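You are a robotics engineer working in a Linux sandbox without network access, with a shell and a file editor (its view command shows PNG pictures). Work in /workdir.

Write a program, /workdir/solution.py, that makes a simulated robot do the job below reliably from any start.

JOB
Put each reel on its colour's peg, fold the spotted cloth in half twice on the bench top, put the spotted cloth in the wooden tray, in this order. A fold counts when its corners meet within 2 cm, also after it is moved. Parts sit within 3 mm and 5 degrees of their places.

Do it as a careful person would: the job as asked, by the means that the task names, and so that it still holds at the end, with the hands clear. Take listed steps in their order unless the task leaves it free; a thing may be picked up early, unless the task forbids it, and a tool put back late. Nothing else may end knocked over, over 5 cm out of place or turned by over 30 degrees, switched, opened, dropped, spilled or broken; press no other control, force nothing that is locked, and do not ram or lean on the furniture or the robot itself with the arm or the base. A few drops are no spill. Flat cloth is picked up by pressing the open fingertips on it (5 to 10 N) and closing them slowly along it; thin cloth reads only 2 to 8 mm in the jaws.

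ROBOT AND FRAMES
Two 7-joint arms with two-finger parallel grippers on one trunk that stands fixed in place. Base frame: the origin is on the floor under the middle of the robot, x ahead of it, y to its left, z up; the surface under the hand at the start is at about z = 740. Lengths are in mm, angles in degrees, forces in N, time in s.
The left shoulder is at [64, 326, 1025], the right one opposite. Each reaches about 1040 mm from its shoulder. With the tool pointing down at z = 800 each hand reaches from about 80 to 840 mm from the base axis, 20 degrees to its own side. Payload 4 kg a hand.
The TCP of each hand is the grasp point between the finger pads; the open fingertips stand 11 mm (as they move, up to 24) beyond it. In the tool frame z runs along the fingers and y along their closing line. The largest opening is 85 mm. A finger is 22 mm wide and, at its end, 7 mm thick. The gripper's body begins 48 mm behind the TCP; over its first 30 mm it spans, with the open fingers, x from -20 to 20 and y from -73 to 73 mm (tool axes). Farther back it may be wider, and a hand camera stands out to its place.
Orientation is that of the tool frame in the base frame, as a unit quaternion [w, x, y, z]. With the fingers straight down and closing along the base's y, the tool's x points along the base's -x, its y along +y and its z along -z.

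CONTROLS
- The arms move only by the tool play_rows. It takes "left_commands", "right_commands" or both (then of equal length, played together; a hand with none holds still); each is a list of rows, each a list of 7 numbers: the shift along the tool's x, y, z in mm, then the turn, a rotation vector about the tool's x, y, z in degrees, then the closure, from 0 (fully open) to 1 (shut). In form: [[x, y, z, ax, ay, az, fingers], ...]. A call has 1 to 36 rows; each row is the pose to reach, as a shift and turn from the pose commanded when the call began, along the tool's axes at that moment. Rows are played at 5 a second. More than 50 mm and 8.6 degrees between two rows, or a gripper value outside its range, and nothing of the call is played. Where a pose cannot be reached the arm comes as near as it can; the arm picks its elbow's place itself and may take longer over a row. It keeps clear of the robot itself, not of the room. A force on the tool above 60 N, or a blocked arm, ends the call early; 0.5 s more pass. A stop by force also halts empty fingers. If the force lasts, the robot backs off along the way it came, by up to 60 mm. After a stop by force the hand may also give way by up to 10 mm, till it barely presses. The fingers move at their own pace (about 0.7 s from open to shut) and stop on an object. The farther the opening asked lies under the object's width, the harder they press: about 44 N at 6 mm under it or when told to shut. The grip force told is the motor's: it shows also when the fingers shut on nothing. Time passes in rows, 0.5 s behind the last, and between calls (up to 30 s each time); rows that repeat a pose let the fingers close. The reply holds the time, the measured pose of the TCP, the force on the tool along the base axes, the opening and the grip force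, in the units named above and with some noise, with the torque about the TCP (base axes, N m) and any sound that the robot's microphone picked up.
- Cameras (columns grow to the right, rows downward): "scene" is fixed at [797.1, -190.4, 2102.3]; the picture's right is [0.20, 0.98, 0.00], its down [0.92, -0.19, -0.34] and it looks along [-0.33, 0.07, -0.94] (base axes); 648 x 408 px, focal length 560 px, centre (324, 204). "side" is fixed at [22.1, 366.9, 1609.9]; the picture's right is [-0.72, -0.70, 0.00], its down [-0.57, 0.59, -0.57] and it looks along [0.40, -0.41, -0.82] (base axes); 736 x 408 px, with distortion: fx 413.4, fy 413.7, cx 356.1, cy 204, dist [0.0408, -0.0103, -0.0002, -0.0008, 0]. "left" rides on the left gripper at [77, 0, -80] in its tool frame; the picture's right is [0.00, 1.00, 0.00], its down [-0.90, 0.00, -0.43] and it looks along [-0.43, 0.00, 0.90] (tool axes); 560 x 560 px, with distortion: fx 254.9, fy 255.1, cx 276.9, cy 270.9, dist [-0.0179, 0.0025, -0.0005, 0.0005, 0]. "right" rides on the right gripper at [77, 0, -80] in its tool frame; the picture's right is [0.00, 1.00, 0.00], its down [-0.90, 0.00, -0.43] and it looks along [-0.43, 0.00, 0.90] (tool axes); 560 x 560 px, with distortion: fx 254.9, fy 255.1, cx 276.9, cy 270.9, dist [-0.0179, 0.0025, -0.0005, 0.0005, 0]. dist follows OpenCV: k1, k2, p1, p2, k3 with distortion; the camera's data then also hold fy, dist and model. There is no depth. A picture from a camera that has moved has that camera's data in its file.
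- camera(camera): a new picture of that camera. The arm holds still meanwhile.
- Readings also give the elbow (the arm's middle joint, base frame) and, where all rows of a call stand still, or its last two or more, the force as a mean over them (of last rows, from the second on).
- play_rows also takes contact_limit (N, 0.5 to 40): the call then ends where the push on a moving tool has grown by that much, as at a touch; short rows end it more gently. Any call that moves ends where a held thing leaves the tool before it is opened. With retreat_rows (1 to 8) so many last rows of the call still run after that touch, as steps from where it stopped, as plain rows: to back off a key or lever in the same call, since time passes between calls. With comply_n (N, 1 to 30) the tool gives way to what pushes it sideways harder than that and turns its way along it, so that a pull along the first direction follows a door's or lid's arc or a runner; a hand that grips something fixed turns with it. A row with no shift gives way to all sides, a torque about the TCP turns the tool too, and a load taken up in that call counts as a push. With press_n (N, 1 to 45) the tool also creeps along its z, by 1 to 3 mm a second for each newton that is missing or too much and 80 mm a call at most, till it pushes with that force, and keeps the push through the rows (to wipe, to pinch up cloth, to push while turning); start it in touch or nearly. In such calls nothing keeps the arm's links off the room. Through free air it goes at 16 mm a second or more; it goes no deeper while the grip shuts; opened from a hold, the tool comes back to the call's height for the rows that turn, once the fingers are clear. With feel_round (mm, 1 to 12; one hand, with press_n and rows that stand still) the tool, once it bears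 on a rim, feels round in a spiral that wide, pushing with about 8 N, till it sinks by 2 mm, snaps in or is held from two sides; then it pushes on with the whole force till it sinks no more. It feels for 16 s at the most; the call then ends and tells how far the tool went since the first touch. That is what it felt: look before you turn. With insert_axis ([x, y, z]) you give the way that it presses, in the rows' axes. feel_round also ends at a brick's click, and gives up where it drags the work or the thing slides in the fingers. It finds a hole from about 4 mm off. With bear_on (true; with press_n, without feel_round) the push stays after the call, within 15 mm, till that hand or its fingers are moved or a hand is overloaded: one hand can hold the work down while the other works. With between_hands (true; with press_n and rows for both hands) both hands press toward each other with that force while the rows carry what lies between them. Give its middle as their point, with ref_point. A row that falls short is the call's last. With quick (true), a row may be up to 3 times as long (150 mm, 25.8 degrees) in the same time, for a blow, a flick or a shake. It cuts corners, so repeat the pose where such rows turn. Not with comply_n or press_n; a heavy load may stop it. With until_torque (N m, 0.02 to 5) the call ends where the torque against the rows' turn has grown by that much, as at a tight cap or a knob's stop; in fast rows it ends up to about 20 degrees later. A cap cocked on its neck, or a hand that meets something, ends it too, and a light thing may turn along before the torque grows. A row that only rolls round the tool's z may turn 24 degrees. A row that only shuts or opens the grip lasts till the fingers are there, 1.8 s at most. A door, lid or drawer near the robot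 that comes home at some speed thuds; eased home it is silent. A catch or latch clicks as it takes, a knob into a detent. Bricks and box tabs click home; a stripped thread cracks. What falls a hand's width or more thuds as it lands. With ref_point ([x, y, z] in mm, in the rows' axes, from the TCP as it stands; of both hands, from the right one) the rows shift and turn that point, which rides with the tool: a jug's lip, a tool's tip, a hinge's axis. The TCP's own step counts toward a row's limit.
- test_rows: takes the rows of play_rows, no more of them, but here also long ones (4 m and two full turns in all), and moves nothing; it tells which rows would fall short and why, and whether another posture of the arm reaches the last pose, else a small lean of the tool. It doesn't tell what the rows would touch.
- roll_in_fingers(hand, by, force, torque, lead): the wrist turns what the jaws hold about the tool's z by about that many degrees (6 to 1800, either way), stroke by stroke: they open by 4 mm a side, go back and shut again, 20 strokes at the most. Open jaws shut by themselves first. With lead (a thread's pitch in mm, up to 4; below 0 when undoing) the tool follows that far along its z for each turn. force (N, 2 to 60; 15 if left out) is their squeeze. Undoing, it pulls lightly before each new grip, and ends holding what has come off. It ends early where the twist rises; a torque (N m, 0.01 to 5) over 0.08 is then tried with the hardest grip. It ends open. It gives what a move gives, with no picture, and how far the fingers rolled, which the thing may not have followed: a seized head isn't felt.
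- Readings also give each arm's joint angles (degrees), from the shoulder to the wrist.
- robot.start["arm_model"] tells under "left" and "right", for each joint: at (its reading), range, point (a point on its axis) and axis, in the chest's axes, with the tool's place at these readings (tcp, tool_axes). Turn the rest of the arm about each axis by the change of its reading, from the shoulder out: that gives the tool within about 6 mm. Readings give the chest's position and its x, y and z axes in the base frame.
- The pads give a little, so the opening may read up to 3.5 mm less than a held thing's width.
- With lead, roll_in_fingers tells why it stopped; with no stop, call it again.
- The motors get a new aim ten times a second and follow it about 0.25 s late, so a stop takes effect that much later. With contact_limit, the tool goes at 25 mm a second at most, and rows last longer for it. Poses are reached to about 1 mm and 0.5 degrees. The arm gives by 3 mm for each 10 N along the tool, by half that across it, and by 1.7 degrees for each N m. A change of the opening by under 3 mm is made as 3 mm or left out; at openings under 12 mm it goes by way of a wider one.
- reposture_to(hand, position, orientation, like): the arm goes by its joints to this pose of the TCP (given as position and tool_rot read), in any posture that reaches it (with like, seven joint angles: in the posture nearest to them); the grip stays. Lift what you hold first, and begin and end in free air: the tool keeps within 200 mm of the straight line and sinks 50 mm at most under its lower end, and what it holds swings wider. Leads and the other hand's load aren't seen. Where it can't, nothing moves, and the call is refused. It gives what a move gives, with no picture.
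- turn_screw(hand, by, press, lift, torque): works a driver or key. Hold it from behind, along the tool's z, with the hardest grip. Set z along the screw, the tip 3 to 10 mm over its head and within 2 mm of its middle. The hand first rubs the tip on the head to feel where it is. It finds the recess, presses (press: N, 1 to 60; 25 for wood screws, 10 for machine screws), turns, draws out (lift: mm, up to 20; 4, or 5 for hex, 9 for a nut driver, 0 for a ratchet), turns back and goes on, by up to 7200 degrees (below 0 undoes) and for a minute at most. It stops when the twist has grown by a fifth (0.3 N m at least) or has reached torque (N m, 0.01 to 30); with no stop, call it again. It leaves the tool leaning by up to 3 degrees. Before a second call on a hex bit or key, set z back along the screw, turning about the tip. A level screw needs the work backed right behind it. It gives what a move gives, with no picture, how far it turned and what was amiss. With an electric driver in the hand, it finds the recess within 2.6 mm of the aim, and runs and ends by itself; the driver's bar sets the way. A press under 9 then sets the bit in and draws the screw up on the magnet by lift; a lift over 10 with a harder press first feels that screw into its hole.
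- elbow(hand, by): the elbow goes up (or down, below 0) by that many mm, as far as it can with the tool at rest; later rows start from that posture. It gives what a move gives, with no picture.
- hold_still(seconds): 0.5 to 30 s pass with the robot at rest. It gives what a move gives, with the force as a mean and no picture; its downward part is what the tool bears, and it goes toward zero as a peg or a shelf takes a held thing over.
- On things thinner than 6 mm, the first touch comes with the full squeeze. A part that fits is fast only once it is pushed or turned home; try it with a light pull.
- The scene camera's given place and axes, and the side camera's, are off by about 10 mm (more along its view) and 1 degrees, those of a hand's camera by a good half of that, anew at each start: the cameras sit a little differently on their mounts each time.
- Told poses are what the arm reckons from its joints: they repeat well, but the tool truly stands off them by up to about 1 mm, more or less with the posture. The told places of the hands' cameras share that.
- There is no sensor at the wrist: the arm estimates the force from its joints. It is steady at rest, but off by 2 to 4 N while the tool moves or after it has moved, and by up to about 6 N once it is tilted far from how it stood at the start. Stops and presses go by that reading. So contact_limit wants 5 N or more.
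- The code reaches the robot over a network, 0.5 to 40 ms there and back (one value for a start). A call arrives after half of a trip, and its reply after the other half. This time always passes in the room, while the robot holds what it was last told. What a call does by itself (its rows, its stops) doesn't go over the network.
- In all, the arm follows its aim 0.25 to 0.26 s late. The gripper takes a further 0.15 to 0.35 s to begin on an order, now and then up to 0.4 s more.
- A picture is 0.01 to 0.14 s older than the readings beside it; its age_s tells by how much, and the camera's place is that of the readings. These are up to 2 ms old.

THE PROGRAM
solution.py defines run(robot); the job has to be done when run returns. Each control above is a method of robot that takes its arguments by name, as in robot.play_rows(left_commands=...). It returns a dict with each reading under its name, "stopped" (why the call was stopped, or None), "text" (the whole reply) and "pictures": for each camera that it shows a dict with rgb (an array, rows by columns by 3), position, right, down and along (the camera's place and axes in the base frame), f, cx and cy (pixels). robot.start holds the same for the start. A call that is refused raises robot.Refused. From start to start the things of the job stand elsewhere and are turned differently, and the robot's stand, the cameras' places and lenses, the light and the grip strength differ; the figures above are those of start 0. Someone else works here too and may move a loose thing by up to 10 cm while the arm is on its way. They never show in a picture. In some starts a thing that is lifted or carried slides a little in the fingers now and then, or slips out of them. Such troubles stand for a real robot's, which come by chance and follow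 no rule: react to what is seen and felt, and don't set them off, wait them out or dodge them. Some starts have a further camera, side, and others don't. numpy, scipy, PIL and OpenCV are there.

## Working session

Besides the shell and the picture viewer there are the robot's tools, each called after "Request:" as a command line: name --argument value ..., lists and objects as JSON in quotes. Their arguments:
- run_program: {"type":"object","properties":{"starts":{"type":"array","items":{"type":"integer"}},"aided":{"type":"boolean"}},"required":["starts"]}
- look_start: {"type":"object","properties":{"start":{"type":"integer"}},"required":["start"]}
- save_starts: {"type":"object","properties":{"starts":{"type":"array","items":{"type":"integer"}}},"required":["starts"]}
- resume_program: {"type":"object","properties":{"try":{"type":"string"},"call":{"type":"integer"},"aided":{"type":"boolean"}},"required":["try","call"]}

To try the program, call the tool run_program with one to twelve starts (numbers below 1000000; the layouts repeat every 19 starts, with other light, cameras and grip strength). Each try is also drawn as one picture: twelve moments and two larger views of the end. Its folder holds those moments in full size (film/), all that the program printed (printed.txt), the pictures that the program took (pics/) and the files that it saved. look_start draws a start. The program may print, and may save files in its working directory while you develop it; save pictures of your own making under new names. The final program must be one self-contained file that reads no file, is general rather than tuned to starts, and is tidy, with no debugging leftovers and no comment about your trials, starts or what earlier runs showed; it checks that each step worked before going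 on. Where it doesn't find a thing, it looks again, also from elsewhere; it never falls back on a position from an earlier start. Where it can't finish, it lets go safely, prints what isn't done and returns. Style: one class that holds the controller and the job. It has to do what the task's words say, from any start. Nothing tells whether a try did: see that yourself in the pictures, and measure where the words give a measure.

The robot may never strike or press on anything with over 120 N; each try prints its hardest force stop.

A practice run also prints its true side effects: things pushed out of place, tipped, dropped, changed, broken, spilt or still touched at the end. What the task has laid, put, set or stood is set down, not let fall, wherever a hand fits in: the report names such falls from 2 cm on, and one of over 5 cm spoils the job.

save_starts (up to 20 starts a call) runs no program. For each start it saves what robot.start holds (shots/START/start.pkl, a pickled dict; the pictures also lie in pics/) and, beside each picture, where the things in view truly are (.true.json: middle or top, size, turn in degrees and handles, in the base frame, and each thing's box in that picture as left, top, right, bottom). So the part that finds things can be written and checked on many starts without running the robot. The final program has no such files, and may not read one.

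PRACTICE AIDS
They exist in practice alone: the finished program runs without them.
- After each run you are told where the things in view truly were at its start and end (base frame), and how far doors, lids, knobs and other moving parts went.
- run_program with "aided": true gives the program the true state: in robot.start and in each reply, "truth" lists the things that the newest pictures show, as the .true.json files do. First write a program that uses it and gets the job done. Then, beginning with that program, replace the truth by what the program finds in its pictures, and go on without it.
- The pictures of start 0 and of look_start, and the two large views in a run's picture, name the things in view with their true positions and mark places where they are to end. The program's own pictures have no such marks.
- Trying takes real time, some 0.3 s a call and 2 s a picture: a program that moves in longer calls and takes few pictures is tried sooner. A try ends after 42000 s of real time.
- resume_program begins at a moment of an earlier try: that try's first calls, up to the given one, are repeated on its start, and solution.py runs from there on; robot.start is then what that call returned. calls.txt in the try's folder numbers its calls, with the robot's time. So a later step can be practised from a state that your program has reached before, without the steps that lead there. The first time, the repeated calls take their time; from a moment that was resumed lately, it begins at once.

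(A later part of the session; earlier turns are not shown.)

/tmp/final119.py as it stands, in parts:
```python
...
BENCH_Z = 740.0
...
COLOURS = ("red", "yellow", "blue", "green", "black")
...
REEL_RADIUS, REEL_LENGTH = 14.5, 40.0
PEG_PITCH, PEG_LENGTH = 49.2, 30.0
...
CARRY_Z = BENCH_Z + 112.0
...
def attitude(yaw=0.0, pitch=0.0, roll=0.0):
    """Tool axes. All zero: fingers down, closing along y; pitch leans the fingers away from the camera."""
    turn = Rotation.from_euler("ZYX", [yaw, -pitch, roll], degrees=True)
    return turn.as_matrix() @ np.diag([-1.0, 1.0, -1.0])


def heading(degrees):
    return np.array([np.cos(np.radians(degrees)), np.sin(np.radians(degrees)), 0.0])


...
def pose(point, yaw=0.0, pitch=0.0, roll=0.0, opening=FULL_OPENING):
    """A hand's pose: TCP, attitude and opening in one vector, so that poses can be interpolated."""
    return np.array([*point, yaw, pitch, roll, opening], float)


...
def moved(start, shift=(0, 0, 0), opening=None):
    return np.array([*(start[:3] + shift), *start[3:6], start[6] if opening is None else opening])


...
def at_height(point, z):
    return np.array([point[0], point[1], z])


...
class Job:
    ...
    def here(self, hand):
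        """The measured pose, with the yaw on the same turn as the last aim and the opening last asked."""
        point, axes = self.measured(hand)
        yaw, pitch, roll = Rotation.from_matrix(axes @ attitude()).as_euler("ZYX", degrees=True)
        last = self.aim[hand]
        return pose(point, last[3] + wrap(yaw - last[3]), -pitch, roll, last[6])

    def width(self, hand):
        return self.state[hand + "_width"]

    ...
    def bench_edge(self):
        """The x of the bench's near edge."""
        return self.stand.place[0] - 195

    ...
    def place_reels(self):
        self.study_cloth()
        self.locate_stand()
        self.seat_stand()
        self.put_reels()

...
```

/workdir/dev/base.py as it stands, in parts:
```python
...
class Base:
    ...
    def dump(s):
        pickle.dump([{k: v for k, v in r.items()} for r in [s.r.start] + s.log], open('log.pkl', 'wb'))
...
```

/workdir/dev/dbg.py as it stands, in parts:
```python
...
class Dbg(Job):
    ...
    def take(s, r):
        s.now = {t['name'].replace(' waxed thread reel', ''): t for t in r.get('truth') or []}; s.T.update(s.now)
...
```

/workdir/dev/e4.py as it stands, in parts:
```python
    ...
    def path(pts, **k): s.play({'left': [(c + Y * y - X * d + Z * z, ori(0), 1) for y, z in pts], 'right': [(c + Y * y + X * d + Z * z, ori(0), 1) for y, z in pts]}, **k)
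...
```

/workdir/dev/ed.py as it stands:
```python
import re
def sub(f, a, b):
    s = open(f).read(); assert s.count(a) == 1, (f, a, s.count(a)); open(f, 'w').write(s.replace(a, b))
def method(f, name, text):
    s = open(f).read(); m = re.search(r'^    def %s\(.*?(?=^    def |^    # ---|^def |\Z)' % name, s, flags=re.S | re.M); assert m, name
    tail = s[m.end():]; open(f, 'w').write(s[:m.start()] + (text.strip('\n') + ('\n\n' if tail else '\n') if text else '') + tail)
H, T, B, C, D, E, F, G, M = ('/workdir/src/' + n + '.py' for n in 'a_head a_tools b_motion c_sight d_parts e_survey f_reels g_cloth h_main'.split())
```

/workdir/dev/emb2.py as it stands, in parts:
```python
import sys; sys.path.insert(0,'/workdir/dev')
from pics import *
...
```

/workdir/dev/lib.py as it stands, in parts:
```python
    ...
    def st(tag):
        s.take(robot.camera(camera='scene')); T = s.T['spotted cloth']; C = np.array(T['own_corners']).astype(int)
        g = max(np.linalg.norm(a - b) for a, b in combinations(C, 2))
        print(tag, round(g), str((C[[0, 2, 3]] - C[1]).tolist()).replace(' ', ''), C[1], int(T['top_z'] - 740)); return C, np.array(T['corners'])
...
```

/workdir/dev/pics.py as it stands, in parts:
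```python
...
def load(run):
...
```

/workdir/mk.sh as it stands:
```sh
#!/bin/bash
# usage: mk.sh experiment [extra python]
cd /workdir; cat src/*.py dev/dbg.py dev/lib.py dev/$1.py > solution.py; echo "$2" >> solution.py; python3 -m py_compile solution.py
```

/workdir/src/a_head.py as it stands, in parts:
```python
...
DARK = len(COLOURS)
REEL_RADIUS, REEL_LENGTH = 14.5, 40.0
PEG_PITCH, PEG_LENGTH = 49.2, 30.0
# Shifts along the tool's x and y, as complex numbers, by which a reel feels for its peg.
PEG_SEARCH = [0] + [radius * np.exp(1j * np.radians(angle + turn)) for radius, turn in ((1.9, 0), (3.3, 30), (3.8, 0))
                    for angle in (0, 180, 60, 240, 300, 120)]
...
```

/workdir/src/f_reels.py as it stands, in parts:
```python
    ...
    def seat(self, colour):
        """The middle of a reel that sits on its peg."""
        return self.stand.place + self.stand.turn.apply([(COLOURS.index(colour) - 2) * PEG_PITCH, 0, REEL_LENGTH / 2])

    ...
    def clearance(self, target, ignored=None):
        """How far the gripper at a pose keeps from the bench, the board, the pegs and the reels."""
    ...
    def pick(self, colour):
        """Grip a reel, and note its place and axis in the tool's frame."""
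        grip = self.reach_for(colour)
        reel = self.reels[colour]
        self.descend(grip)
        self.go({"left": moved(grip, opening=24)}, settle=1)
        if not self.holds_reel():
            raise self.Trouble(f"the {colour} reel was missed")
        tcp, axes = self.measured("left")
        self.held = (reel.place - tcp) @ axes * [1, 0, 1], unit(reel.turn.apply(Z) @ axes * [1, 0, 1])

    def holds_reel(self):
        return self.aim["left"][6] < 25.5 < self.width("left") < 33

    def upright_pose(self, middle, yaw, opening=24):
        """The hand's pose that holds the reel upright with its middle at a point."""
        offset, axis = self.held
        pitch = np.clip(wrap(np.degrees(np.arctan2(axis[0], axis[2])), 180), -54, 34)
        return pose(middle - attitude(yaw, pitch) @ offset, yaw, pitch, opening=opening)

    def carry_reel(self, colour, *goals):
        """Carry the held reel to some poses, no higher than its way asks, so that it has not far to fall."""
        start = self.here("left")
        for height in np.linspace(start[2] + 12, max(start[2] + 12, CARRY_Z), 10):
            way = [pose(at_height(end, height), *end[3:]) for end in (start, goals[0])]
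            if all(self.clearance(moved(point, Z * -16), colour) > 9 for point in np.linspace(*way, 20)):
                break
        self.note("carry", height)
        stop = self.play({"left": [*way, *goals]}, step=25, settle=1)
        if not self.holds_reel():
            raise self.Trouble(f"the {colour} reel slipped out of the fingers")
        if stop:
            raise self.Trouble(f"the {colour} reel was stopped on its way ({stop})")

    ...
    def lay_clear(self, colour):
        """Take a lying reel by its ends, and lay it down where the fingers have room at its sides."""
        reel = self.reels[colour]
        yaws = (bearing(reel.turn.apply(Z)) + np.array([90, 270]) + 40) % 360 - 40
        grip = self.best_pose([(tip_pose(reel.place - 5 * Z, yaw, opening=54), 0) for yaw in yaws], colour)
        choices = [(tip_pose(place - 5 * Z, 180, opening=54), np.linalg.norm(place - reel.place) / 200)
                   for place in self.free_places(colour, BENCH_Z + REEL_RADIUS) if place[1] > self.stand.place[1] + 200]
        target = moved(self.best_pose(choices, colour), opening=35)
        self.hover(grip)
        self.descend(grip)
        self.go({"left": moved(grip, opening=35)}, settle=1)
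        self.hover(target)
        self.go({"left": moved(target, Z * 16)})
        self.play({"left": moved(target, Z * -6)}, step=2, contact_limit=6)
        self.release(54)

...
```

```bash
cd /workdir; cat > /tmp/e.py <<'E'
import sys; sys.path.insert(0,'/workdir/dev')
from ed import *
sub(H,'REEL_RADIUS, REEL_LENGTH = 14.5, 40.0\n','REEL_RADIUS, REEL_LENGTH = 14.5, 40.0\n# Openings that hold a reel lightly, by its sides and by its ends; a hard squeeze would shoot a slipping one away.\nSIDE_GRIP, END_GRIP = 27.3, 38.0\n')
method(F,'holds_reel','''    def holds_reel(self):
        return self.aim["left"][6] < 30 and self.width("left") < 33 and self.state["left_grip_force"] > 6
''')
s=open(F).read(); s=s.replace('opening=24','opening=SIDE_GRIP').replace('opening=35','opening=END_GRIP')
s=s.replace('def upright_pose(self, middle, yaw, opening=SIDE_GRIP)','def upright_pose(self, middle, yaw, opening)'); open(F,'w').write(s)
sub(F,'''        """Carry the held reel to some poses, no higher than its way asks, so that it has not far to fall."""
        start = self.here("left")
        for height in np.linspace(start[2] + 12, max(start[2] + 12, CARRY_Z), 10):
            way = [pose(at_height(end, height), *end[3:]) for end in (start, goals[0])]
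            if all(self.clearance(moved(point, Z * -16), colour) > 9 for point in np.linspace(*way, 20)):
                break
''','''        """Carry the held reel to some poses, clear of the bench's edge and no higher than its way asks."""
        start = self.here("left")
        inward = self.bench_edge() + 55 - start[0]
        ends = [start, moved(start, X * inward), goals[0]] if inward > 5 else [start, goals[0]]
        for height in np.linspace(start[2] + 12, max(start[2] + 12, CARRY_Z), 10):
            way = [pose(at_height(end, height), *end[3:]) for end in ends]
            points = np.linspace(way[:-1], way[1:], 20).reshape(-1, len(start))
            if all(self.clearance(moved(point, Z * -16), colour) > 9 for point in points):
                break
''')
E
python3 /tmp/e.py; grep -n "SIDE_GRIP\|END_GRIP" src/f_reels.py; cat > dev/x_p.py <<'E'
class P(Dbg):
    def note(s, tag, *a):
        p = lambda *t: print(*t, end=' ')
        if tag == 'carry': p('h%.0f' % (a[0] - BENCH_Z))
        if tag == 'carried':
            s.take(s.robot.camera(camera='left')); c = a[0]; k = COLOURS.index(c) - 2
            if c not in s.now: s.take(s.robot.camera(camera='scene'))
            if c in s.now:
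                t = s.now[c]; st = s.T['reel stand']; peg = np.array(st['centre']) + heading(st.get('yaw', st.get('turn_deg', -90)) + 90) * k * PEG_PITCH
                R = attitude(s.here('left')[3])
                p(c[:3], 'y%.0f p%.0f' % tuple(s.here('left')[3:5]), 'off', ((np.array(t['centre']) - peg) @ R)[:2].round(1).tolist(), 'stand', ((s.seat(c) - peg) @ R)[:2].round(1).tolist(), 't', t['tilt'], 'w', s.width('left'))
        if tag == 'inserted': print('#%d' % a[1][0], 'z%.0f;' % a[1][1][2], end=' ')
def run(robot):
    s = P(robot)
    try: s.place_reels()
    except s.Trouble as t: print(t)
    print([k for k in s.T['reel stand']], s.T['reel stand']['centre']) if globals().get('KEYS') else 0
    s.dump()
E
./mk.sh x_p ""; python3 - <<'E'
import json,glob
j=json.load(open(glob.glob('/workdir/shots/0/pics/*scene.true.json')[0])); j=j if isinstance(j,list) else j['things']
print([t for t in j if 'stand' in t['name'] or 'red' in t['name']])
E
```

```text
121:        self.go({"left": moved(grip, opening=SIDE_GRIP)}, settle=1)
170:        target = moved(self.best_pose(choices, colour), opening=SIDE_GRIP)
184:        target = moved(self.best_pose(choices, colour), opening=END_GRIP)
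187:        self.go({"left": moved(grip, opening=END_GRIP)}, settle=1)
198:        target = moved(self.best_pose(choices, colour), opening=SIDE_GRIP)
[{'name': 'red waxed thread reel', 'centre': [431.0, 271.0, 769.0], 'size': [30.0, 30.0, 40.0], 'yaw': -25.0, 'tilt': 0, 'foot_top_z': [749.0, 789.0], 'box': [475, 213, 491, 230]}, {'name': 'reel stand', 'centre': [435.0, 160.0, 771.0], 'size': [40.0, 240.0, 44.0], 'yaw': -90.0, 'tilt': 0, 'foot_top_z': [749.0, 793.0], 'box': [420, 187, 460, 280]}]
```

Request:
run_program --starts '[152,159,167,147,143,134,166,140,165,131,153,170]' --aided true

```text
start 152: the program ran to its end; ended at 244 s after 200 calls; force stops 0; side effects: none; picture: runs/123_start152/film.png
truly, at the start (base frame, mm): red waxed thread reel middle [431.0, 271.0, 769.0], turned -25.0 degrees; yellow waxed thread reel middle [553.0, 245.0, 769.0], turned -90.0 degrees; blue waxed thread reel middle [354.0, 322.0, 754.0], turned 174.0 degrees; green waxed thread reel middle [299.0, 238.0, 769.0], turned -101.0 degrees; black waxed thread reel middle [426.0, 216.0, 769.0], turned -104.0 degrees; spotted cloth middle [501.0, -94.0, 741.0], its own corners [[370.0, 112.0, 741.0], [327.0, -248.0, 741.0], [624.0, -292.0, 741.0], [667.0, 68.0, 742.0]], 100% lying open; bench top top [635.0, -155.0, 740.0], turned -90.0 degrees; sewing tray top [391.0, -423.0, 745.0], turned -95.0 degrees; reel board middle [435.0, 200.0, 747.0], turned -90.0 degrees; reel stand middle [435.0, 160.0, 771.0], turned -90.0 degrees; wooden tray middle [391.0, -423.0, 752.0], turned -95.0 degrees
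truly, at the end (base frame, mm): red waxed thread reel middle [337.0, 160.0, 783.0], turned 4.0 degrees; yellow waxed thread reel middle [386.0, 161.0, 783.0], turned -90.0 degrees; blue waxed thread reel middle [435.0, 160.0, 783.0], turned 126.0 degrees; green waxed thread reel middle [484.0, 160.0, 783.0], turned -101.0 degrees; black waxed thread reel middle [534.0, 160.0, 783.0], turned -40.0 degrees; spotted cloth middle [501.0, -94.0, 741.0], its own corners [[370.0, 112.0, 741.0], [327.0, -248.0, 741.0], [624.0, -292.0, 741.0], [667.0, 68.0, 742.0]], 100% lying open; bench top top [635.0, -155.0, 740.0], turned -90.0 degrees; sewing tray top [391.0, -423.0, 745.0], turned -95.0 degrees; reel stand middle [435.0, 160.0, 771.0], turned -90.0 degrees; reel board middle [436.0, 200.0, 747.0], turned -90.0 degrees; wooden tray middle [391.0, -423.0, 752.0], turned -95.0 degrees; teal t-shirt middle [629.0, -646.0, 772.0], its own corners (two of the hem, then the upper outer ends) [[541.0, -654.0, 742.0], [614.0, -641.0, 741.0], [674.0, -744.0, 741.0], [570.0, -570.0, 741.0]], the middle of its top edge [716.0, -669.0, 742.0], 21% lying open
h100 bla y180 p0 off [-0.4, -1.0] stand [-0.1, -0.1] t 0 w 30.0 #1 z14; h69 gre y180 p0 off [-0.2, 1.0] stand [-1.1, -0.1] t 0 w 29.2 #0 z0; h76 yel y180 p-0 off [0.2, -0.0] stand [-1.1, -0.2] t 0 w 30.0 #0 z0; h70 red y180 p-0 off [-0.6, 0.0] stand [-0.1, -0.2] t 0 w 30.0 #0 z-0; h48 h69 blu y180 p-0 off [0.0, 1.0] stand [-0.1, -0.2] t 0 w 30.0 #0 z0;

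start 159: the program ran to its end; ended at 294 s after 251 calls; force stops 0; side effects: none; picture: runs/123_start159/film.png
truly, at the start (base frame, mm): red waxed thread reel middle [440.0, 265.0, 754.0], turned -6.0 degrees; yellow waxed thread reel middle [528.0, 189.0, 769.0], turned -165.0 degrees; blue waxed thread reel middle [279.0, 239.0, 760.0], turned 156.0 degrees; green waxed thread reel middle [380.0, 263.0, 754.0], turned 176.0 degrees; black waxed thread reel middle [426.0, 162.0, 769.0], turned 82.0 degrees; spotted cloth middle [489.0, -204.0, 744.0], its own corners [[398.0, 21.0, 741.0], [292.0, -326.0, 742.0], [571.0, -411.0, 746.0], [681.0, -77.0, 742.0]], 100% lying open; bench top top [635.0, -205.0, 740.0], turned -90.0 degrees; sewing tray top [470.0, -455.0, 745.0], turned -87.0 degrees; reel stand middle [435.0, 110.0, 771.0], turned -90.0 degrees; reel board middle [435.0, 150.0, 747.0], turned -90.0 degrees
truly, at the end (base frame, mm): red waxed thread reel middle [336.0, 111.0, 783.0], turned -55.0 degrees; yellow waxed thread reel middle [386.0, 112.0, 783.0], turned -165.0 degrees; blue waxed thread reel middle [435.0, 112.0, 783.0], turned 156.0 degrees; green waxed thread reel middle [484.0, 112.0, 783.0], turned 126.0 degrees; black waxed thread reel middle [533.0, 112.0, 783.0], turned 163.0 degrees; spotted cloth middle [489.0, -204.0, 744.0], its own corners [[398.0, 21.0, 741.0], [292.0, -326.0, 742.0], [571.0, -411.0, 746.0], [681.0, -77.0, 742.0]], 100% lying open; bench top top [635.0, -205.0, 740.0], turned -90.0 degrees; sewing tray top [470.0, -455.0, 745.0], turned -87.0 degrees; reel stand middle [435.0, 111.0, 771.0], turned -90.0 degrees; reel board middle [435.0, 151.0, 747.0], turned -90.0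 degrees; wooden tray middle [470.0, -455.0, 752.0], turned -87.0 degrees; teal t-shirt middle [629.0, -696.0, 772.0], its own corners (two of the hem, then the upper outer ends) [[542.0, -703.0, 742.0], [614.0, -691.0, 741.0], [674.0, -794.0, 741.0], [570.0, -620.0, 741.0]], the middle of its top edge [716.0, -719.0, 742.0], 21% lying open
h100 bla y180 p-0 off [-1.4, 1.0] stand [-0.3, 0.6] t 0 w 29.2 #4 z0; h69 yel y180 p0 off [-0.8, 1.0] stand [0.7, 0.1] t 0 w 28.8 #5 z-0; h76 blu y180 p12 off [-1.0, 1.0] stand [-1.3, 1.3] t 0 w 29.5 #5 z0; h48 h48 h69 red y180 p-0 off [-1.6, 2.0] stand [-1.3, 1.0] t 0 w 29.5 #0 z-0; h69 gre y180 p0 off [-0.2, 2.0] stand [-0.3, 1.4] t 0 w 30.0 #4 z0;

start 167: the program ran to its end; ended at 308 s after 262 calls; force stops 0; side effects: none; picture: runs/123_start167/film.png
truly, at the start (base frame, mm): red waxed thread reel middle [535.0, 245.0, 769.0], turned -90.0 degrees; yellow waxed thread reel middle [579.0, 317.0, 755.0], turned -11.0 degrees; blue waxed thread reel middle [427.0, 211.0, 769.0], turned -176.0 degrees; green waxed thread reel middle [480.0, 211.0, 769.0], turned 164.0 degrees; black waxed thread reel middle [666.0, 222.0, 769.0], turned -171.0 degrees; spotted cloth middle [588.0, -108.0, 741.0], its own corners [[496.0, 115.0, 751.0], [390.0, -228.0, 741.0], [673.0, -325.0, 741.0], [779.0, 21.0, 742.0]], 100% lying open; bench top top [735.0, -155.0, 740.0], turned -90.0 degrees; sewing tray top [511.0, -425.0, 745.0], turned -93.0 degrees; reel stand middle [535.0, 160.0, 771.0], turned -90.0 degrees; reel board middle [535.0, 200.0, 747.0], turned -90.0 degrees; wooden tray middle [511.0, -425.0, 752.0], turned -93.0 degrees
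truly, at the end (base frame, mm): red waxed thread reel middle [433.0, 161.0, 783.0], turned -90.0 degrees; yellow waxed thread reel middle [482.0, 162.0, 783.0], turned -2.0 degrees; blue waxed thread reel middle [532.0, 162.0, 783.0], turned -129.0 degrees; green waxed thread reel middle [581.0, 161.0, 783.0], turned -104.0 degrees; black waxed thread reel middle [630.0, 161.0, 783.0], turned -152.0 degrees; spotted cloth middle [588.0, -108.0, 741.0], its own corners [[496.0, 116.0, 750.0], [390.0, -228.0, 741.0], [673.0, -325.0, 741.0], [779.0, 21.0, 742.0]], 100% lying open; bench top top [735.0, -155.0, 740.0], turned -90.0 degrees; sewing tray top [511.0, -425.0, 745.0], turned -93.0 degrees; reel stand middle [532.0, 161.0, 771.0], turned -90.0 degrees; reel board middle [532.0, 201.0, 747.0], turned -90.0 degrees; wooden tray middle [511.0, -425.0, 752.0], turned -93.0 degrees; teal t-shirt middle [729.0, -646.0, 772.0], its own corners (two of the hem, then the upper outer ends) [[641.0, -654.0, 742.0], [714.0, -641.0, 741.0], [774.0, -744.0, 741.0], [670.0, -570.0, 741.0]], the middle of its top edge [816.0, -669.0, 742.0], 21% lying open
h100 blu y180 p0 off [0.0, 0.0] stand [0.3, 0.3] t 0 w 29.5 #8 z-0; h100 gre y180 p-0 off [1.8, 1.0] stand [3.3, 1.3] t 0 w 28.8 #2 z0; h70 bla y180 p0 off [1.6, 1.0] stand [3.3, 1.3] t 0 w 30.0 #4 z0; h70 red y180 p-0 off [1.4, 1.0] stand [3.3, 1.3] t 0 w 30.0 #4 z-1; h48 h70 yel y180 p0 off [1.2, 1.0] stand [3.3, 1.3] t 0 w 30.0 #8 z-0;

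start 147: the program ran to its end; ended at 272 s after 223 calls; force stops 0; side effects: none; picture: runs/123_start147/film.png
truly, at the start (base frame, mm): red waxed thread reel middle [488.0, 164.0, 769.0], turned 33.0 degrees; yellow waxed thread reel middle [603.0, 145.0, 769.0], turned -90.0 degrees; blue waxed thread reel middle [302.0, 131.0, 755.0], turned -88.0 degrees; green waxed thread reel middle [426.0, 145.0, 769.0], turned -90.0 degrees; black waxed thread reel middle [544.0, 145.0, 769.0], turned -90.0 degrees; spotted cloth middle [497.0, -232.0, 742.0], its own corners [[409.0, -6.0, 741.0], [297.0, -350.0, 741.0], [575.0, -438.0, 752.0], [691.0, -107.0, 742.0]], 100% lying open; bench top top [685.0, -255.0, 740.0], turned -90.0 degrees; sewing tray top [494.0, -515.0, 745.0], turned -84.0 degrees; reel stand middle [485.0, 60.0, 771.0], turned -90.0 degrees; reel board middle [485.0, 100.0, 747.0], turned -90.0 degrees; wooden tray middle [494.0, -515.0, 752.0], turned -84.0 degrees
truly, at the end (base frame, mm): red waxed thread reel middle [385.0, 61.0, 783.0], turned 32.0 degrees; yellow waxed thread reel middle [434.0, 61.0, 783.0], turned -90.0 degrees; blue waxed thread reel middle [483.0, 61.0, 783.0], turned -76.0 degrees; green waxed thread reel middle [533.0, 61.0, 783.0], turned -91.0 degrees; black waxed thread reel middle [582.0, 61.0, 783.0], turned -91.0 degrees; spotted cloth middle [497.0, -232.0, 742.0], its own corners [[409.0, -6.0, 741.0], [297.0, -350.0, 741.0], [575.0, -438.0, 752.0], [691.0, -107.0, 742.0]], 100% lying open; bench top top [685.0, -255.0, 740.0], turned -90.0 degrees; sewing tray top [494.0, -515.0, 745.0], turned -84.0 degrees; reel stand middle [484.0, 61.0, 771.0], turned -90.0 degrees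; reel board middle [484.0, 101.0, 747.0], turned -90.0 degrees; wooden tray middle [494.0, -515.0, 752.0], turned -84.0 degrees; teal t-shirt middle [679.0, -746.0, 772.0], its own corners (two of the hem, then the upper outer ends) [[592.0, -753.0, 742.0], [664.0, -741.0, 741.0], [724.0, -844.0, 741.0], [620.0, -670.0, 741.0]], the middle of its top edge [766.0, -769.0, 742.0], 21% lying open
h64 h100 bla y180 p-0 off [-0.4, 1.0] stand [-0.0, 0.8] t 0 w 30.0 #5 z-1; h100 yel y180 p-0 off [-1.8, 1.0] stand [-1.0, 1.1] t 0 w 30.0 #0 z-0; h100 gre y179 p-0 off [-1.2, 1.0] stand [-0.0, 0.6] t 0 w 30.0 #4 z-1; h69 red y180 p-0 off [-0.6, 1.0] stand [1.0, 0.9] t 0 w 30.0 #0 z-0; h70 blu y180 p-0 off [1.0, 1.0] stand [1.0, 1.3] t 180 w 28.8 #4 z-1;

start 143: the program ran to its end; ended at 419 s after 324 calls; force stops 0; side effects: none; picture: runs/123_start143/film.png
truly, at the start (base frame, mm): red waxed thread reel middle [391.0, 276.0, 754.0], turned -5.0 degrees; yellow waxed thread reel middle [325.0, 230.0, 769.0], turned -177.0 degrees; blue waxed thread reel middle [235.0, 246.0, 760.0], turned 47.0 degrees; green waxed thread reel middle [544.0, 140.0, 760.0], turned -27.0 degrees; black waxed thread reel middle [471.0, 189.0, 769.0], turned -109.0 degrees; spotted cloth middle [441.0, -107.0, 741.0], its own corners [[332.0, 105.0, 754.0], [253.0, -240.0, 741.0], [543.0, -316.0, 741.0], [621.0, 38.0, 742.0]], 100% lying open; bench top top [585.0, -205.0, 740.0], turned -90.0 degrees; sewing tray top [332.0, -463.0, 745.0], turned -89.0 degrees; reel stand middle [384.0, 134.0, 769.0], turned 91.0 degrees; reel board middle [385.0, 150.0, 747.0], turned -90.0 degrees
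truly, at the end (base frame, mm): red waxed thread reel middle [289.0, 109.0, 783.0], turned 6.0 degrees; yellow waxed thread reel middle [339.0, 108.0, 783.0], turned -178.0 degrees; blue waxed thread reel middle [388.0, 108.0, 783.0], turned 51.0 degrees; green waxed thread reel middle [436.0, 109.0, 783.0], turned -24.0 degrees; black waxed thread reel middle [485.0, 108.0, 783.0], turned -106.0 degrees; spotted cloth middle [463.0, -147.0, 741.0], its own corners [[353.0, 63.0, 741.0], [274.0, -280.0, 741.0], [564.0, -357.0, 741.0], [643.0, -4.0, 742.0]], 100% lying open; bench top top [585.0, -205.0, 740.0], turned -90.0 degrees; sewing tray top [332.0, -463.0, 745.0], turned -89.0 degrees; reel stand middle [387.0, 108.0, 771.0], turned -90.0 degrees; reel board middle [387.0, 148.0, 747.0], turned -90.0 degrees; wooden tray middle [332.0, -463.0, 752.0], turned -89.0 degrees; teal t-shirt middle [579.0, -696.0, 772.0], its own corners (two of the hem, then the upper outer ends) [[491.0, -704.0, 742.0], [564.0, -691.0, 741.0], [624.0, -794.0, 741.0], [520.0, -620.0, 741.0]], the middle of its top edge [666.0, -719.0, 742.0], 21% lying open
h98 gre y180 p-0 off [-2.2, 1.0] stand [-0.5, 0.5] t 0 w 29.6 #5 z0; h69 bla y180 p-0 off [-0.4, 2.0] stand [-0.5, 1.7] t 0 w 29.6 #8 z-0; h70 yel y180 p-0 off [0.2, 1.0] stand [3.5, 0.9] t 0 w 29.9 #0 z-0; h77 blu y180 p24 off [4.0, -1.0] stand [2.5, 0.2] t 0 w 29.6 #14 z-0; h48 h70 red y180 p-0 off [0.4, -0.0] stand [2.5, -0.3] t 0 w 29.9 #0 z13;

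start 134: the program ran to its end; ended at 435 s after 348 calls; force stops 0; side effects: none; picture: runs/123_start134/film.png
truly, at the start (base frame, mm): red waxed thread reel middle [313.0, 4.0, 754.0], turned -89.0 degrees; yellow waxed thread reel middle [478.0, 118.0, 769.0], turned -160.0 degrees; blue waxed thread reel middle [329.0, 127.0, 760.0], turned -171.0 degrees; green waxed thread reel middle [423.0, 154.0, 764.0], turned 129.0 degrees; black waxed thread reel middle [534.0, 74.0, 769.0], turned -113.0 degrees; spotted cloth middle [568.0, -244.0, 741.0], its own corners [[479.0, -20.0, 757.0], [368.0, -361.0, 741.0], [650.0, -462.0, 741.0], [761.0, -118.0, 742.0]], 100% lying open; bench top top [685.0, -305.0, 740.0], turned -90.0 degrees; sewing tray top [491.0, -572.0, 745.0], turned -90.0 degrees; reel stand middle [485.0, 10.0, 771.0], turned -90.0 degrees; reel board middle [485.0, 50.0, 747.0], turned -90.0 degrees; wooden tray middle [491.0, -572.0, 752.0], turned -90.0 degrees
truly, at the end (base frame, mm): red waxed thread reel middle [382.0, 12.0, 783.0], turned -15.0 degrees; yellow waxed thread reel middle [432.0, 12.0, 783.0], turned -161.0 degrees; blue waxed thread reel middle [481.0, 11.0, 783.0], turned -173.0 degrees; green waxed thread reel middle [529.0, 10.0, 783.0], turned 112.0 degrees; black waxed thread reel middle [579.0, 11.0, 783.0], turned -74.0 degrees; spotted cloth middle [568.0, -244.0, 741.0], its own corners [[479.0, -20.0, 757.0], [368.0, -361.0, 741.0], [650.0, -462.0, 741.0], [761.0, -118.0, 742.0]], 100% lying open; bench top top [685.0, -305.0, 740.0], turned -90.0 degrees; sewing tray top [491.0, -572.0, 745.0], turned -90.0 degrees; reel stand middle [481.0, 11.0, 771.0], turned -90.0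 degrees; reel board middle [481.0, 51.0, 747.0], turned -90.0 degrees; wooden tray middle [491.0, -572.0, 752.0], turned -90.0 degrees; teal t-shirt middle [679.0, -796.0, 772.0], its own corners (two of the hem, then the upper outer ends) [[592.0, -803.0, 742.0], [664.0, -791.0, 741.0], [725.0, -894.0, 741.0], [620.0, -720.0, 741.0]], the middle of its top edge [766.0, -819.0, 742.0], 21% lying open
h112 h70 bla y180 p-0 off [-0.4, 0.0] stand [0.2, 0.0] t 0 w 29.2 #2 z-1; h69 yel y180 p-0 off [0.2, -0.0] stand [1.2, -0.3] t 0 w 29.6 #0 z0; h69 Trying again: the blue reel slipped out of the fingers.
h91 gre y180 p-0 off [5.8, -0.0] stand [-0.1, -0.6] t 18 w 29.9 h112 Trying again: the green reel does not go onto its peg.
h63 h48 h91 #0 z1; h70 #0 z-0; h76 gre y180 p0 off [-2.2, 0.0] stand [-0.1, 0.0] t 180 w 29.6 #0 z-1;

start 166: the program ran to its end; ended at 246 s after 204 calls; force stops 0; side effects: none; picture: runs/123_start166/film.png
truly, at the start (base frame, mm): red waxed thread reel middle [488.0, 164.0, 769.0], turned 33.0 degrees; yellow waxed thread reel middle [603.0, 145.0, 769.0], turned -90.0 degrees; blue waxed thread reel middle [302.0, 131.0, 755.0], turned -88.0 degrees; green waxed thread reel middle [426.0, 145.0, 769.0], turned -90.0 degrees; black waxed thread reel middle [544.0, 145.0, 769.0], turned -90.0 degrees; spotted cloth middle [497.0, -232.0, 742.0], its own corners [[409.0, -6.0, 741.0], [297.0, -350.0, 741.0], [575.0, -438.0, 752.0], [691.0, -107.0, 742.0]], 100% lying open; bench top top [685.0, -255.0, 740.0], turned -90.0 degrees; sewing tray top [494.0, -515.0, 745.0], turned -84.0 degrees; reel stand middle [485.0, 60.0, 771.0], turned -90.0 degrees; reel board middle [485.0, 100.0, 747.0], turned -90.0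 degrees; wooden tray middle [494.0, -515.0, 752.0], turned -84.0 degrees
truly, at the end (base frame, mm): red waxed thread reel middle [388.0, 62.0, 783.0], turned 34.0 degrees; yellow waxed thread reel middle [437.0, 62.0, 783.0], turned -82.0 degrees; blue waxed thread reel middle [486.0, 62.0, 783.0], turned -74.0 degrees; green waxed thread reel middle [535.0, 62.0, 783.0], turned -90.0 degrees; black waxed thread reel middle [584.0, 62.0, 783.0], turned -90.0 degrees; spotted cloth middle [497.0, -232.0, 742.0], its own corners [[409.0, -6.0, 741.0], [297.0, -350.0, 741.0], [575.0, -438.0, 752.0], [691.0, -107.0, 742.0]], 100% lying open; bench top top [685.0, -255.0, 740.0], turned -90.0 degrees; sewing tray top [494.0, -515.0, 745.0], turned -84.0 degrees; reel stand middle [486.0, 62.0, 771.0], turned -90.0 degrees; reel board middle [486.0, 101.0, 747.0], turned -90.0 degrees; wooden tray middle [494.0, -515.0, 752.0], turned -84.0 degrees; teal t-shirt middle [679.0, -746.0, 772.0], its own corners (two of the hem, then the upper outer ends) [[592.0, -753.0, 742.0], [664.0, -741.0, 741.0], [724.0, -844.0, 741.0], [620.0, -670.0, 741.0]], the middle of its top edge [766.0, -769.0, 742.0], 21% lying open
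h56 h100 gre y180 p0 off [-1.2, 1.0] stand [-0.5, 0.1] t 0 w 29.9 #0 z0; h100 yel y180 p0 off [1.2, 1.0] stand [0.5, 0.1] t 0 w 29.6 #0 z0; h69 bla y180 p-0 off [-0.4, 1.0] stand [-0.5, 0.1] t 0 w 29.9 #2 z2; h69 red y180 p0 off [-0.6, 1.0] stand [0.5, 0.2] t 0 w 29.9 #0 z1; h70 blu y180 p0 off [1.0, -0.0] stand [0.5, 0.1] t 180 w 28.9 #5 z15;

start 140: the program ran to its end; ended at 367 s after 293 calls; force stops 0; side effects: none; picture: runs/123_start140/film.png
truly, at the start (base frame, mm): red waxed thread reel middle [440.0, 265.0, 754.0], turned -6.0 degrees; yellow waxed thread reel middle [528.0, 189.0, 769.0], turned -165.0 degrees; blue waxed thread reel middle [279.0, 239.0, 760.0], turned 156.0 degrees; green waxed thread reel middle [381.0, 263.0, 754.0], turned 176.0 degrees; black waxed thread reel middle [426.0, 162.0, 769.0], turned 82.0 degrees; spotted cloth middle [489.0, -204.0, 744.0], its own corners [[398.0, 21.0, 741.0], [292.0, -326.0, 742.0], [571.0, -411.0, 746.0], [681.0, -77.0, 742.0]], 100% lying open; bench top top [635.0, -205.0, 740.0], turned -90.0 degrees; sewing tray top [470.0, -455.0, 745.0], turned -87.0 degrees; reel board middle [435.0, 150.0, 747.0], turned -90.0 degrees; reel stand middle [435.0, 110.0, 771.0], turned -90.0 degrees; wooden tray middle [470.0, -455.0, 752.0], turned -87.0 degrees
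truly, at the end (base frame, mm): red waxed thread reel middle [337.0, 86.0, 783.0], turned 40.0 degrees; yellow waxed thread reel middle [386.0, 89.0, 783.0], turned -160.0 degrees; blue waxed thread reel middle [435.0, 94.0, 783.0], turned 161.0 degrees; green waxed thread reel middle [484.0, 97.0, 783.0], turned 130.0 degrees; black waxed thread reel middle [533.0, 101.0, 783.0], turned 167.0 degrees; spotted cloth middle [489.0, -204.0, 744.0], its own corners [[398.0, 21.0, 741.0], [292.0, -326.0, 742.0], [571.0, -411.0, 746.0], [681.0, -77.0, 742.0]], 100% lying open; bench top top [635.0, -205.0, 740.0], turned -90.0 degrees; sewing tray top [470.0, -455.0, 745.0], turned -87.0 degrees; reel stand middle [435.0, 93.0, 771.0], turned -86.0 degrees; reel board middle [433.0, 133.0, 747.0], turned -86.0 degrees; wooden tray middle [470.0, -455.0, 752.0], turned -87.0 degrees; teal t-shirt middle [629.0, -696.0, 772.0], its own corners (two of the hem, then the upper outer ends) [[541.0, -704.0, 742.0], [614.0, -691.0, 741.0], [674.0, -794.0, 741.0], [570.0, -620.0, 741.0]], the middle of its top edge [716.0, -719.0, 742.0], 21% lying open
h100 bla y180 p0 off [-0.4, 1.0] stand [-0.4, 0.3] t 1 w 29.2 #0 z0; h70 yel y180 p0 off [0.1, -17.6] stand [-0.5, -16.4] t 2 w 28.8 h112 Trying again: the yellow reel does not go onto its peg.
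h77 blu y184 p12 off [-1.0, -0.1] stand [-0.8, -0.5] t 0 w 29.6 #0 z0; h48 h48 Trying again: the black reel is not where it was seen.
h76 gre y184 p0 off [-1.1, 0.3] stand [-0.7, -0.6] t 0 w 30.0 #0 z-1; h70 red y184 p-0 off [-1.8, 0.0] stand [-0.7, 0.5] t 179 w 29.6 #0 z4; h70 yel y185 p-0 off [0.2, -1.4] stand [-0.7, 0.1] t 1 w 28.8 #0 z-1;

start 165: the program ran to its end; ended at 465 s after 394 calls; force stops 0; side effects: none; picture: runs/123_start165/film.png
truly, at the start (base frame, mm): red waxed thread reel middle [540.0, 95.0, 769.0], turned -34.0 degrees; yellow waxed thread reel middle [603.0, 95.0, 769.0], turned -90.0 degrees; blue waxed thread reel middle [367.0, 95.0, 769.0], turned -90.0 degrees; green waxed thread reel middle [442.0, 128.0, 769.0], turned 178.0 degrees; black waxed thread reel middle [644.0, 41.0, 760.0], turned 107.0 degrees; spotted cloth middle [553.0, -245.0, 741.0], its own corners [[476.0, -17.0, 758.0], [346.0, -352.0, 741.0], [623.0, -467.0, 741.0], [753.0, -130.0, 742.0]], 100% lying open; bench top top [685.0, -305.0, 740.0], turned -90.0 degrees; sewing tray top [441.0, -555.0, 745.0], turned -94.0 degrees; reel stand middle [485.0, 10.0, 771.0], turned -90.0 degrees; reel board middle [485.0, 50.0, 747.0], turned -90.0 degrees; wooden tray middle [441.0, -555.0, 752.0], turned -94.0 degrees
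truly, at the end (base frame, mm): red waxed thread reel middle [382.0, 8.0, 783.0], turned -35.0 degrees; yellow waxed thread reel middle [432.0, 8.0, 783.0], turned -100.0 degrees; blue waxed thread reel middle [481.0, 7.0, 783.0], turned -91.0 degrees; green waxed thread reel middle [529.0, 7.0, 783.0], turned -166.0 degrees; black waxed thread reel middle [579.0, 7.0, 783.0], turned 104.0 degrees; spotted cloth middle [553.0, -246.0, 741.0], its own corners [[476.0, -18.0, 758.0], [346.0, -352.0, 741.0], [623.0, -467.0, 741.0], [753.0, -130.0, 742.0]], 100% lying open; bench top top [685.0, -305.0, 740.0], turned -90.0 degrees; sewing tray top [441.0, -555.0, 745.0], turned -94.0 degrees; reel stand middle [481.0, 8.0, 771.0], turned -90.0 degrees; reel board middle [481.0, 48.0, 747.0], turned -90.0 degrees; wooden tray middle [441.0, -555.0, 752.0], turned -94.0 degrees; teal t-shirt middle [679.0, -796.0, 772.0], its own corners (two of the hem, then the upper outer ends) [[592.0, -803.0, 742.0], [664.0, -791.0, 741.0], [725.0, -894.0, 741.0], [620.0, -720.0, 741.0]], the middle of its top edge [766.0, -819.0, 742.0], 21% lying open
h98 bla y180 p0 off [0.6, 1.0] stand [-0.1, 0.5] t 0 w 29.2 #4 z2; h70 blu y180 p-0 off [1.0, 2.0] stand [0.9, 1.4] t 0 w 30.0 h112 Trying again: the blue reel does not go onto its peg.
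h100 yel y180 p0 off [-0.8, -2.0] stand [-0.6, -0.1] t 0 w 29.6 #5 z-0; h69 red y180 p0 off [-0.6, 1.0] stand [-0.6, 0.7] t 0 w 30.0 #4 z0; h106 gre y140 p0 off [0.5, 0.9] stand [1.1, 0.7] t 0 w 30.0 #0 z-0; h112 bla y180 p-0 off [-0.4, 0.0] stand [-0.6, 1.5] t 0 w 29.2 h112 Trying again: the black reel does not go onto its peg.
h76 gre y180 p0 off [-1.2, 2.0] stand [-0.6, 1.3] t 1 w 29.2 #0 z-0; h69 blu y180 p-0 off [-2.0, 1.0] stand [-0.6, 1.1] t 0 w 30.0 #0 z0;

start 131: the program ran to its end; ended at 550 s after 440 calls; force stops 0; side effects: none; picture: runs/123_start131/film.png
truly, at the start (base frame, mm): red waxed thread reel middle [691.0, 1.0, 760.0], turned 29.0 degrees; yellow waxed thread reel middle [698.0, 137.0, 754.0], turned 93.0 degrees; blue waxed thread reel middle [401.0, 176.0, 769.0], turned -104.0 degrees; green waxed thread reel middle [451.0, 117.0, 769.0], turned 136.0 degrees; black waxed thread reel middle [468.0, 211.0, 754.0], turned 176.0 degrees; spotted cloth middle [559.0, -215.0, 741.0], its own corners [[484.0, 15.0, 750.0], [352.0, -320.0, 741.0], [628.0, -437.0, 741.0], [759.0, -100.0, 742.0]], 100% lying open; bench top top [735.0, -255.0, 740.0], turned -90.0 degrees; sewing tray top [507.0, -560.0, 745.0], turned -87.0 degrees; reel board middle [535.0, 100.0, 747.0], turned -90.0 degrees; reel stand middle [535.0, 60.0, 771.0], turned -90.0 degrees; wooden tray middle [507.0, -560.0, 752.0], turned -87.0 degrees
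truly, at the end (base frame, mm): red waxed thread reel middle [435.0, 54.0, 783.0], turned 18.0 degrees; yellow waxed thread reel middle [483.0, 53.0, 783.0], turned 106.0 degrees; blue waxed thread reel middle [533.0, 51.0, 783.0], turned -108.0 degrees; green waxed thread reel middle [581.0, 49.0, 783.0], turned -128.0 degrees; black waxed thread reel middle [631.0, 48.0, 783.0], turned 100.0 degrees; spotted cloth middle [559.0, -215.0, 741.0], its own corners [[484.0, 14.0, 754.0], [352.0, -320.0, 741.0], [628.0, -437.0, 741.0], [759.0, -100.0, 742.0]], 100% lying open; bench top top [735.0, -255.0, 740.0], turned -90.0 degrees; sewing tray top [507.0, -560.0, 745.0], turned -87.0 degrees; reel stand middle [533.0, 51.0, 771.0], turned -92.0 degrees; reel board middle [534.0, 91.0, 747.0], turned -92.0 degrees; wooden tray middle [507.0, -560.0, 752.0], turned -87.0 degrees; teal t-shirt middle [729.0, -746.0, 772.0], its own corners (two of the hem, then the upper outer ends) [[642.0, -753.0, 742.0], [714.0, -741.0, 741.0], [774.0, -844.0, 741.0], [670.0, -670.0, 741.0]], the middle of its top edge [816.0, -769.0, 742.0], 21% lying open
h77 red y180 p-12 off [-0.6, -1.0] stand [0.6, -0.6] t 1 w 29.6 #0 z0; h69 gre y180 p-0 off [-14.2, -7.8] stand [0.6, -7.5] t 8 w 28.7 h112 Trying again: the green reel does not go onto its peg.
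h63 h69 #0 z0; h48 h112 #0 z-1; h48 h70 Trying again: the yellow reel slipped out of the fingers.
h91 bla y178 p0 off [-1.3, 1.6] stand [1.0, 0.7] t 0 w 29.6 #10 z0; h70 Trying again: the yellow reel slipped out of the fingers.
h77 gre y178 p-0 off [-0.1, 2.1] stand [1.0, 1.4] t 0 w 29.9 #2 z0; h63 h70 yel y178 p-0 off [2.2, -0.4] stand [3.0, -0.7] t 180 w 29.3 #2 z-0;

start 153: the program ran to its end; ended at 501 s after 422 calls; force stops 0; side effects: none; picture: runs/123_start153/film.png
truly, at the start (base frame, mm): red waxed thread reel middle [313.0, 4.0, 754.0], turned -89.0 degrees; yellow waxed thread reel middle [478.0, 118.0, 769.0], turned -160.0 degrees; blue waxed thread reel middle [329.0, 127.0, 760.0], turned -171.0 degrees; green waxed thread reel middle [424.0, 154.0, 764.0], turned 129.0 degrees; black waxed thread reel middle [534.0, 74.0, 769.0], turned -113.0 degrees; spotted cloth middle [568.0, -244.0, 741.0], its own corners [[479.0, -20.0, 757.0], [367.0, -361.0, 741.0], [650.0, -462.0, 741.0], [761.0, -118.0, 742.0]], 100% lying open; bench top top [685.0, -305.0, 740.0], turned -90.0 degrees; sewing tray top [490.0, -573.0, 745.0], turned -90.0 degrees; reel stand middle [485.0, 10.0, 771.0], turned -90.0 degrees; reel board middle [485.0, 50.0, 747.0], turned -90.0 degrees; wooden tray middle [490.0, -573.0, 752.0], turned -90.0 degrees
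truly, at the end (base frame, mm): red waxed thread reel middle [387.0, 10.0, 783.0], turned -15.0 degrees; yellow waxed thread reel middle [435.0, 9.0, 783.0], turned -162.0 degrees; blue waxed thread reel middle [484.0, 8.0, 783.0], turned -166.0 degrees; green waxed thread reel middle [533.0, 7.0, 783.0], turned -136.0 degrees; black waxed thread reel middle [582.0, 6.0, 783.0], turned -75.0 degrees; spotted cloth middle [568.0, -244.0, 741.0], its own corners [[479.0, -20.0, 757.0], [367.0, -361.0, 741.0], [650.0, -462.0, 741.0], [761.0, -118.0, 742.0]], 100% lying open; bench top top [685.0, -305.0, 740.0], turned -90.0 degrees; sewing tray top [490.0, -573.0, 745.0], turned -90.0 degrees; reel stand middle [485.0, 8.0, 771.0], turned -91.0 degrees; reel board middle [485.0, 49.0, 747.0], turned -91.0 degrees; wooden tray middle [490.0, -573.0, 752.0], turned -90.0 degrees; teal t-shirt middle [679.0, -796.0, 772.0], its own corners (two of the hem, then the upper outer ends) [[591.0, -804.0, 742.0], [664.0, -791.0, 741.0], [724.0, -894.0, 741.0], [620.0, -720.0, 741.0]], the middle of its top edge [766.0, -819.0, 742.0], 21% lying open
h112 h69 bla y180 p-0 off [-0.4, 1.0] stand [0.5, 0.3] t 0 w 29.2 h112 Trying again: the black reel does not go onto its peg.
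h70 yel y180 p-0 off [1.2, 1.0] stand [1.0, 0.2] t 0 w 29.7 #0 z1; h69 blu y180 p-0 off [1.0, -1.0] stand [1.0, 0.4] t 0 w 29.7 #16 z-0; h70 gre y180 p0 off [2.8, 3.0] stand [3.0, 3.5] t 0 w 29.2 #16 z1; h70 bla y180 p-1 off [1.6, 2.0] stand [2.0, 2.6] t 0 w 28.8 #18 z-0; h69 red y180 p0 off [0.4, -0.3] stand [2.0, -0.2] t 0 w 28.8 #0 z1;

start 170: the program ran to its end; ended at 333 s after 267 calls; force stops 0; side effects: none; picture: runs/123_start170/film.png
truly, at the start (base frame, mm): red waxed thread reel middle [535.0, 95.0, 769.0], turned -90.0 degrees; yellow waxed thread reel middle [538.0, 173.0, 754.0], turned -1.0 degrees; blue waxed thread reel middle [379.0, 146.0, 760.0], turned 69.0 degrees; green waxed thread reel middle [647.0, 77.0, 769.0], turned -173.0 degrees; black waxed thread reel middle [459.0, 117.0, 769.0], turned -6.0 degrees; spotted cloth middle [526.0, -290.0, 742.0], its own corners [[465.0, -55.0, 741.0], [313.0, -384.0, 740.0], [586.0, -471.0, 795.0], [733.0, -188.0, 742.0]], 100% lying open; bench top top [735.0, -305.0, 740.0], turned -90.0 degrees; sewing tray top [497.0, -576.0, 745.0], turned -95.0 degrees; reel stand middle [535.0, 10.0, 771.0], turned -90.0 degrees; reel board middle [535.0, 50.0, 747.0], turned -90.0 degrees; wooden tray middle [497.0, -576.0, 752.0], turned -95.0 degrees
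truly, at the end (base frame, mm): red waxed thread reel middle [438.0, -11.0, 783.0], turned -89.0 degrees; yellow waxed thread reel middle [487.0, -11.0, 783.0], turned -25.0 degrees; blue waxed thread reel middle [537.0, -10.0, 783.0], turned 75.0 degrees; green waxed thread reel middle [585.0, -11.0, 783.0], turned -171.0 degrees; black waxed thread reel middle [634.0, -11.0, 783.0], turned -7.0 degrees; spotted cloth middle [526.0, -290.0, 742.0], its own corners [[465.0, -56.0, 741.0], [313.0, -384.0, 740.0], [586.0, -470.0, 795.0], [733.0, -188.0, 742.0]], 100% lying open; bench top top [735.0, -305.0, 740.0], turned -90.0 degrees; sewing tray top [497.0, -576.0, 745.0], turned -95.0 degrees; reel stand middle [536.0, -11.0, 771.0], turned -90.0 degrees; reel board middle [537.0, 30.0, 747.0], turned -90.0 degrees; wooden tray middle [497.0, -576.0, 752.0], turned -95.0 degrees; teal t-shirt middle [729.0, -796.0, 772.0], its own corners (two of the hem, then the upper outer ends) [[642.0, -803.0, 742.0], [714.0, -791.0, 741.0], [775.0, -894.0, 741.0], [670.0, -720.0, 741.0]], the middle of its top edge [816.0, -819.0, 742.0], 21% lying open
h70 gre y180 p-0 off [-1.2, -1.0] stand [0.1, -0.4] t 0 w 29.6 #0 z1; h94 red y180 p0 off [-0.6, -0.0] stand [0.1, 0.0] t 1 w 30.0 #0 z-0; h69 bla y180 p-0 off [0.6, -0.0] stand [0.1, -0.6] t 0 w 29.6 #0 z2; h69 blu y180 p-0 off [-3.1, -18.0] stand [-1.0, -18.3] t 2 w 28.8 h110 Trying again: the blue reel does not go onto its peg.
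h47 h69 blu y180 p-0 off [1.0, 0.0] stand [0.5, -0.6] t 0 w 28.8 #0 z-0; h70 yel y180 p0 off [-0.8, 0.0] stand [-0.5, 0.5] t 0 w 30.0 #0 z-1;
```

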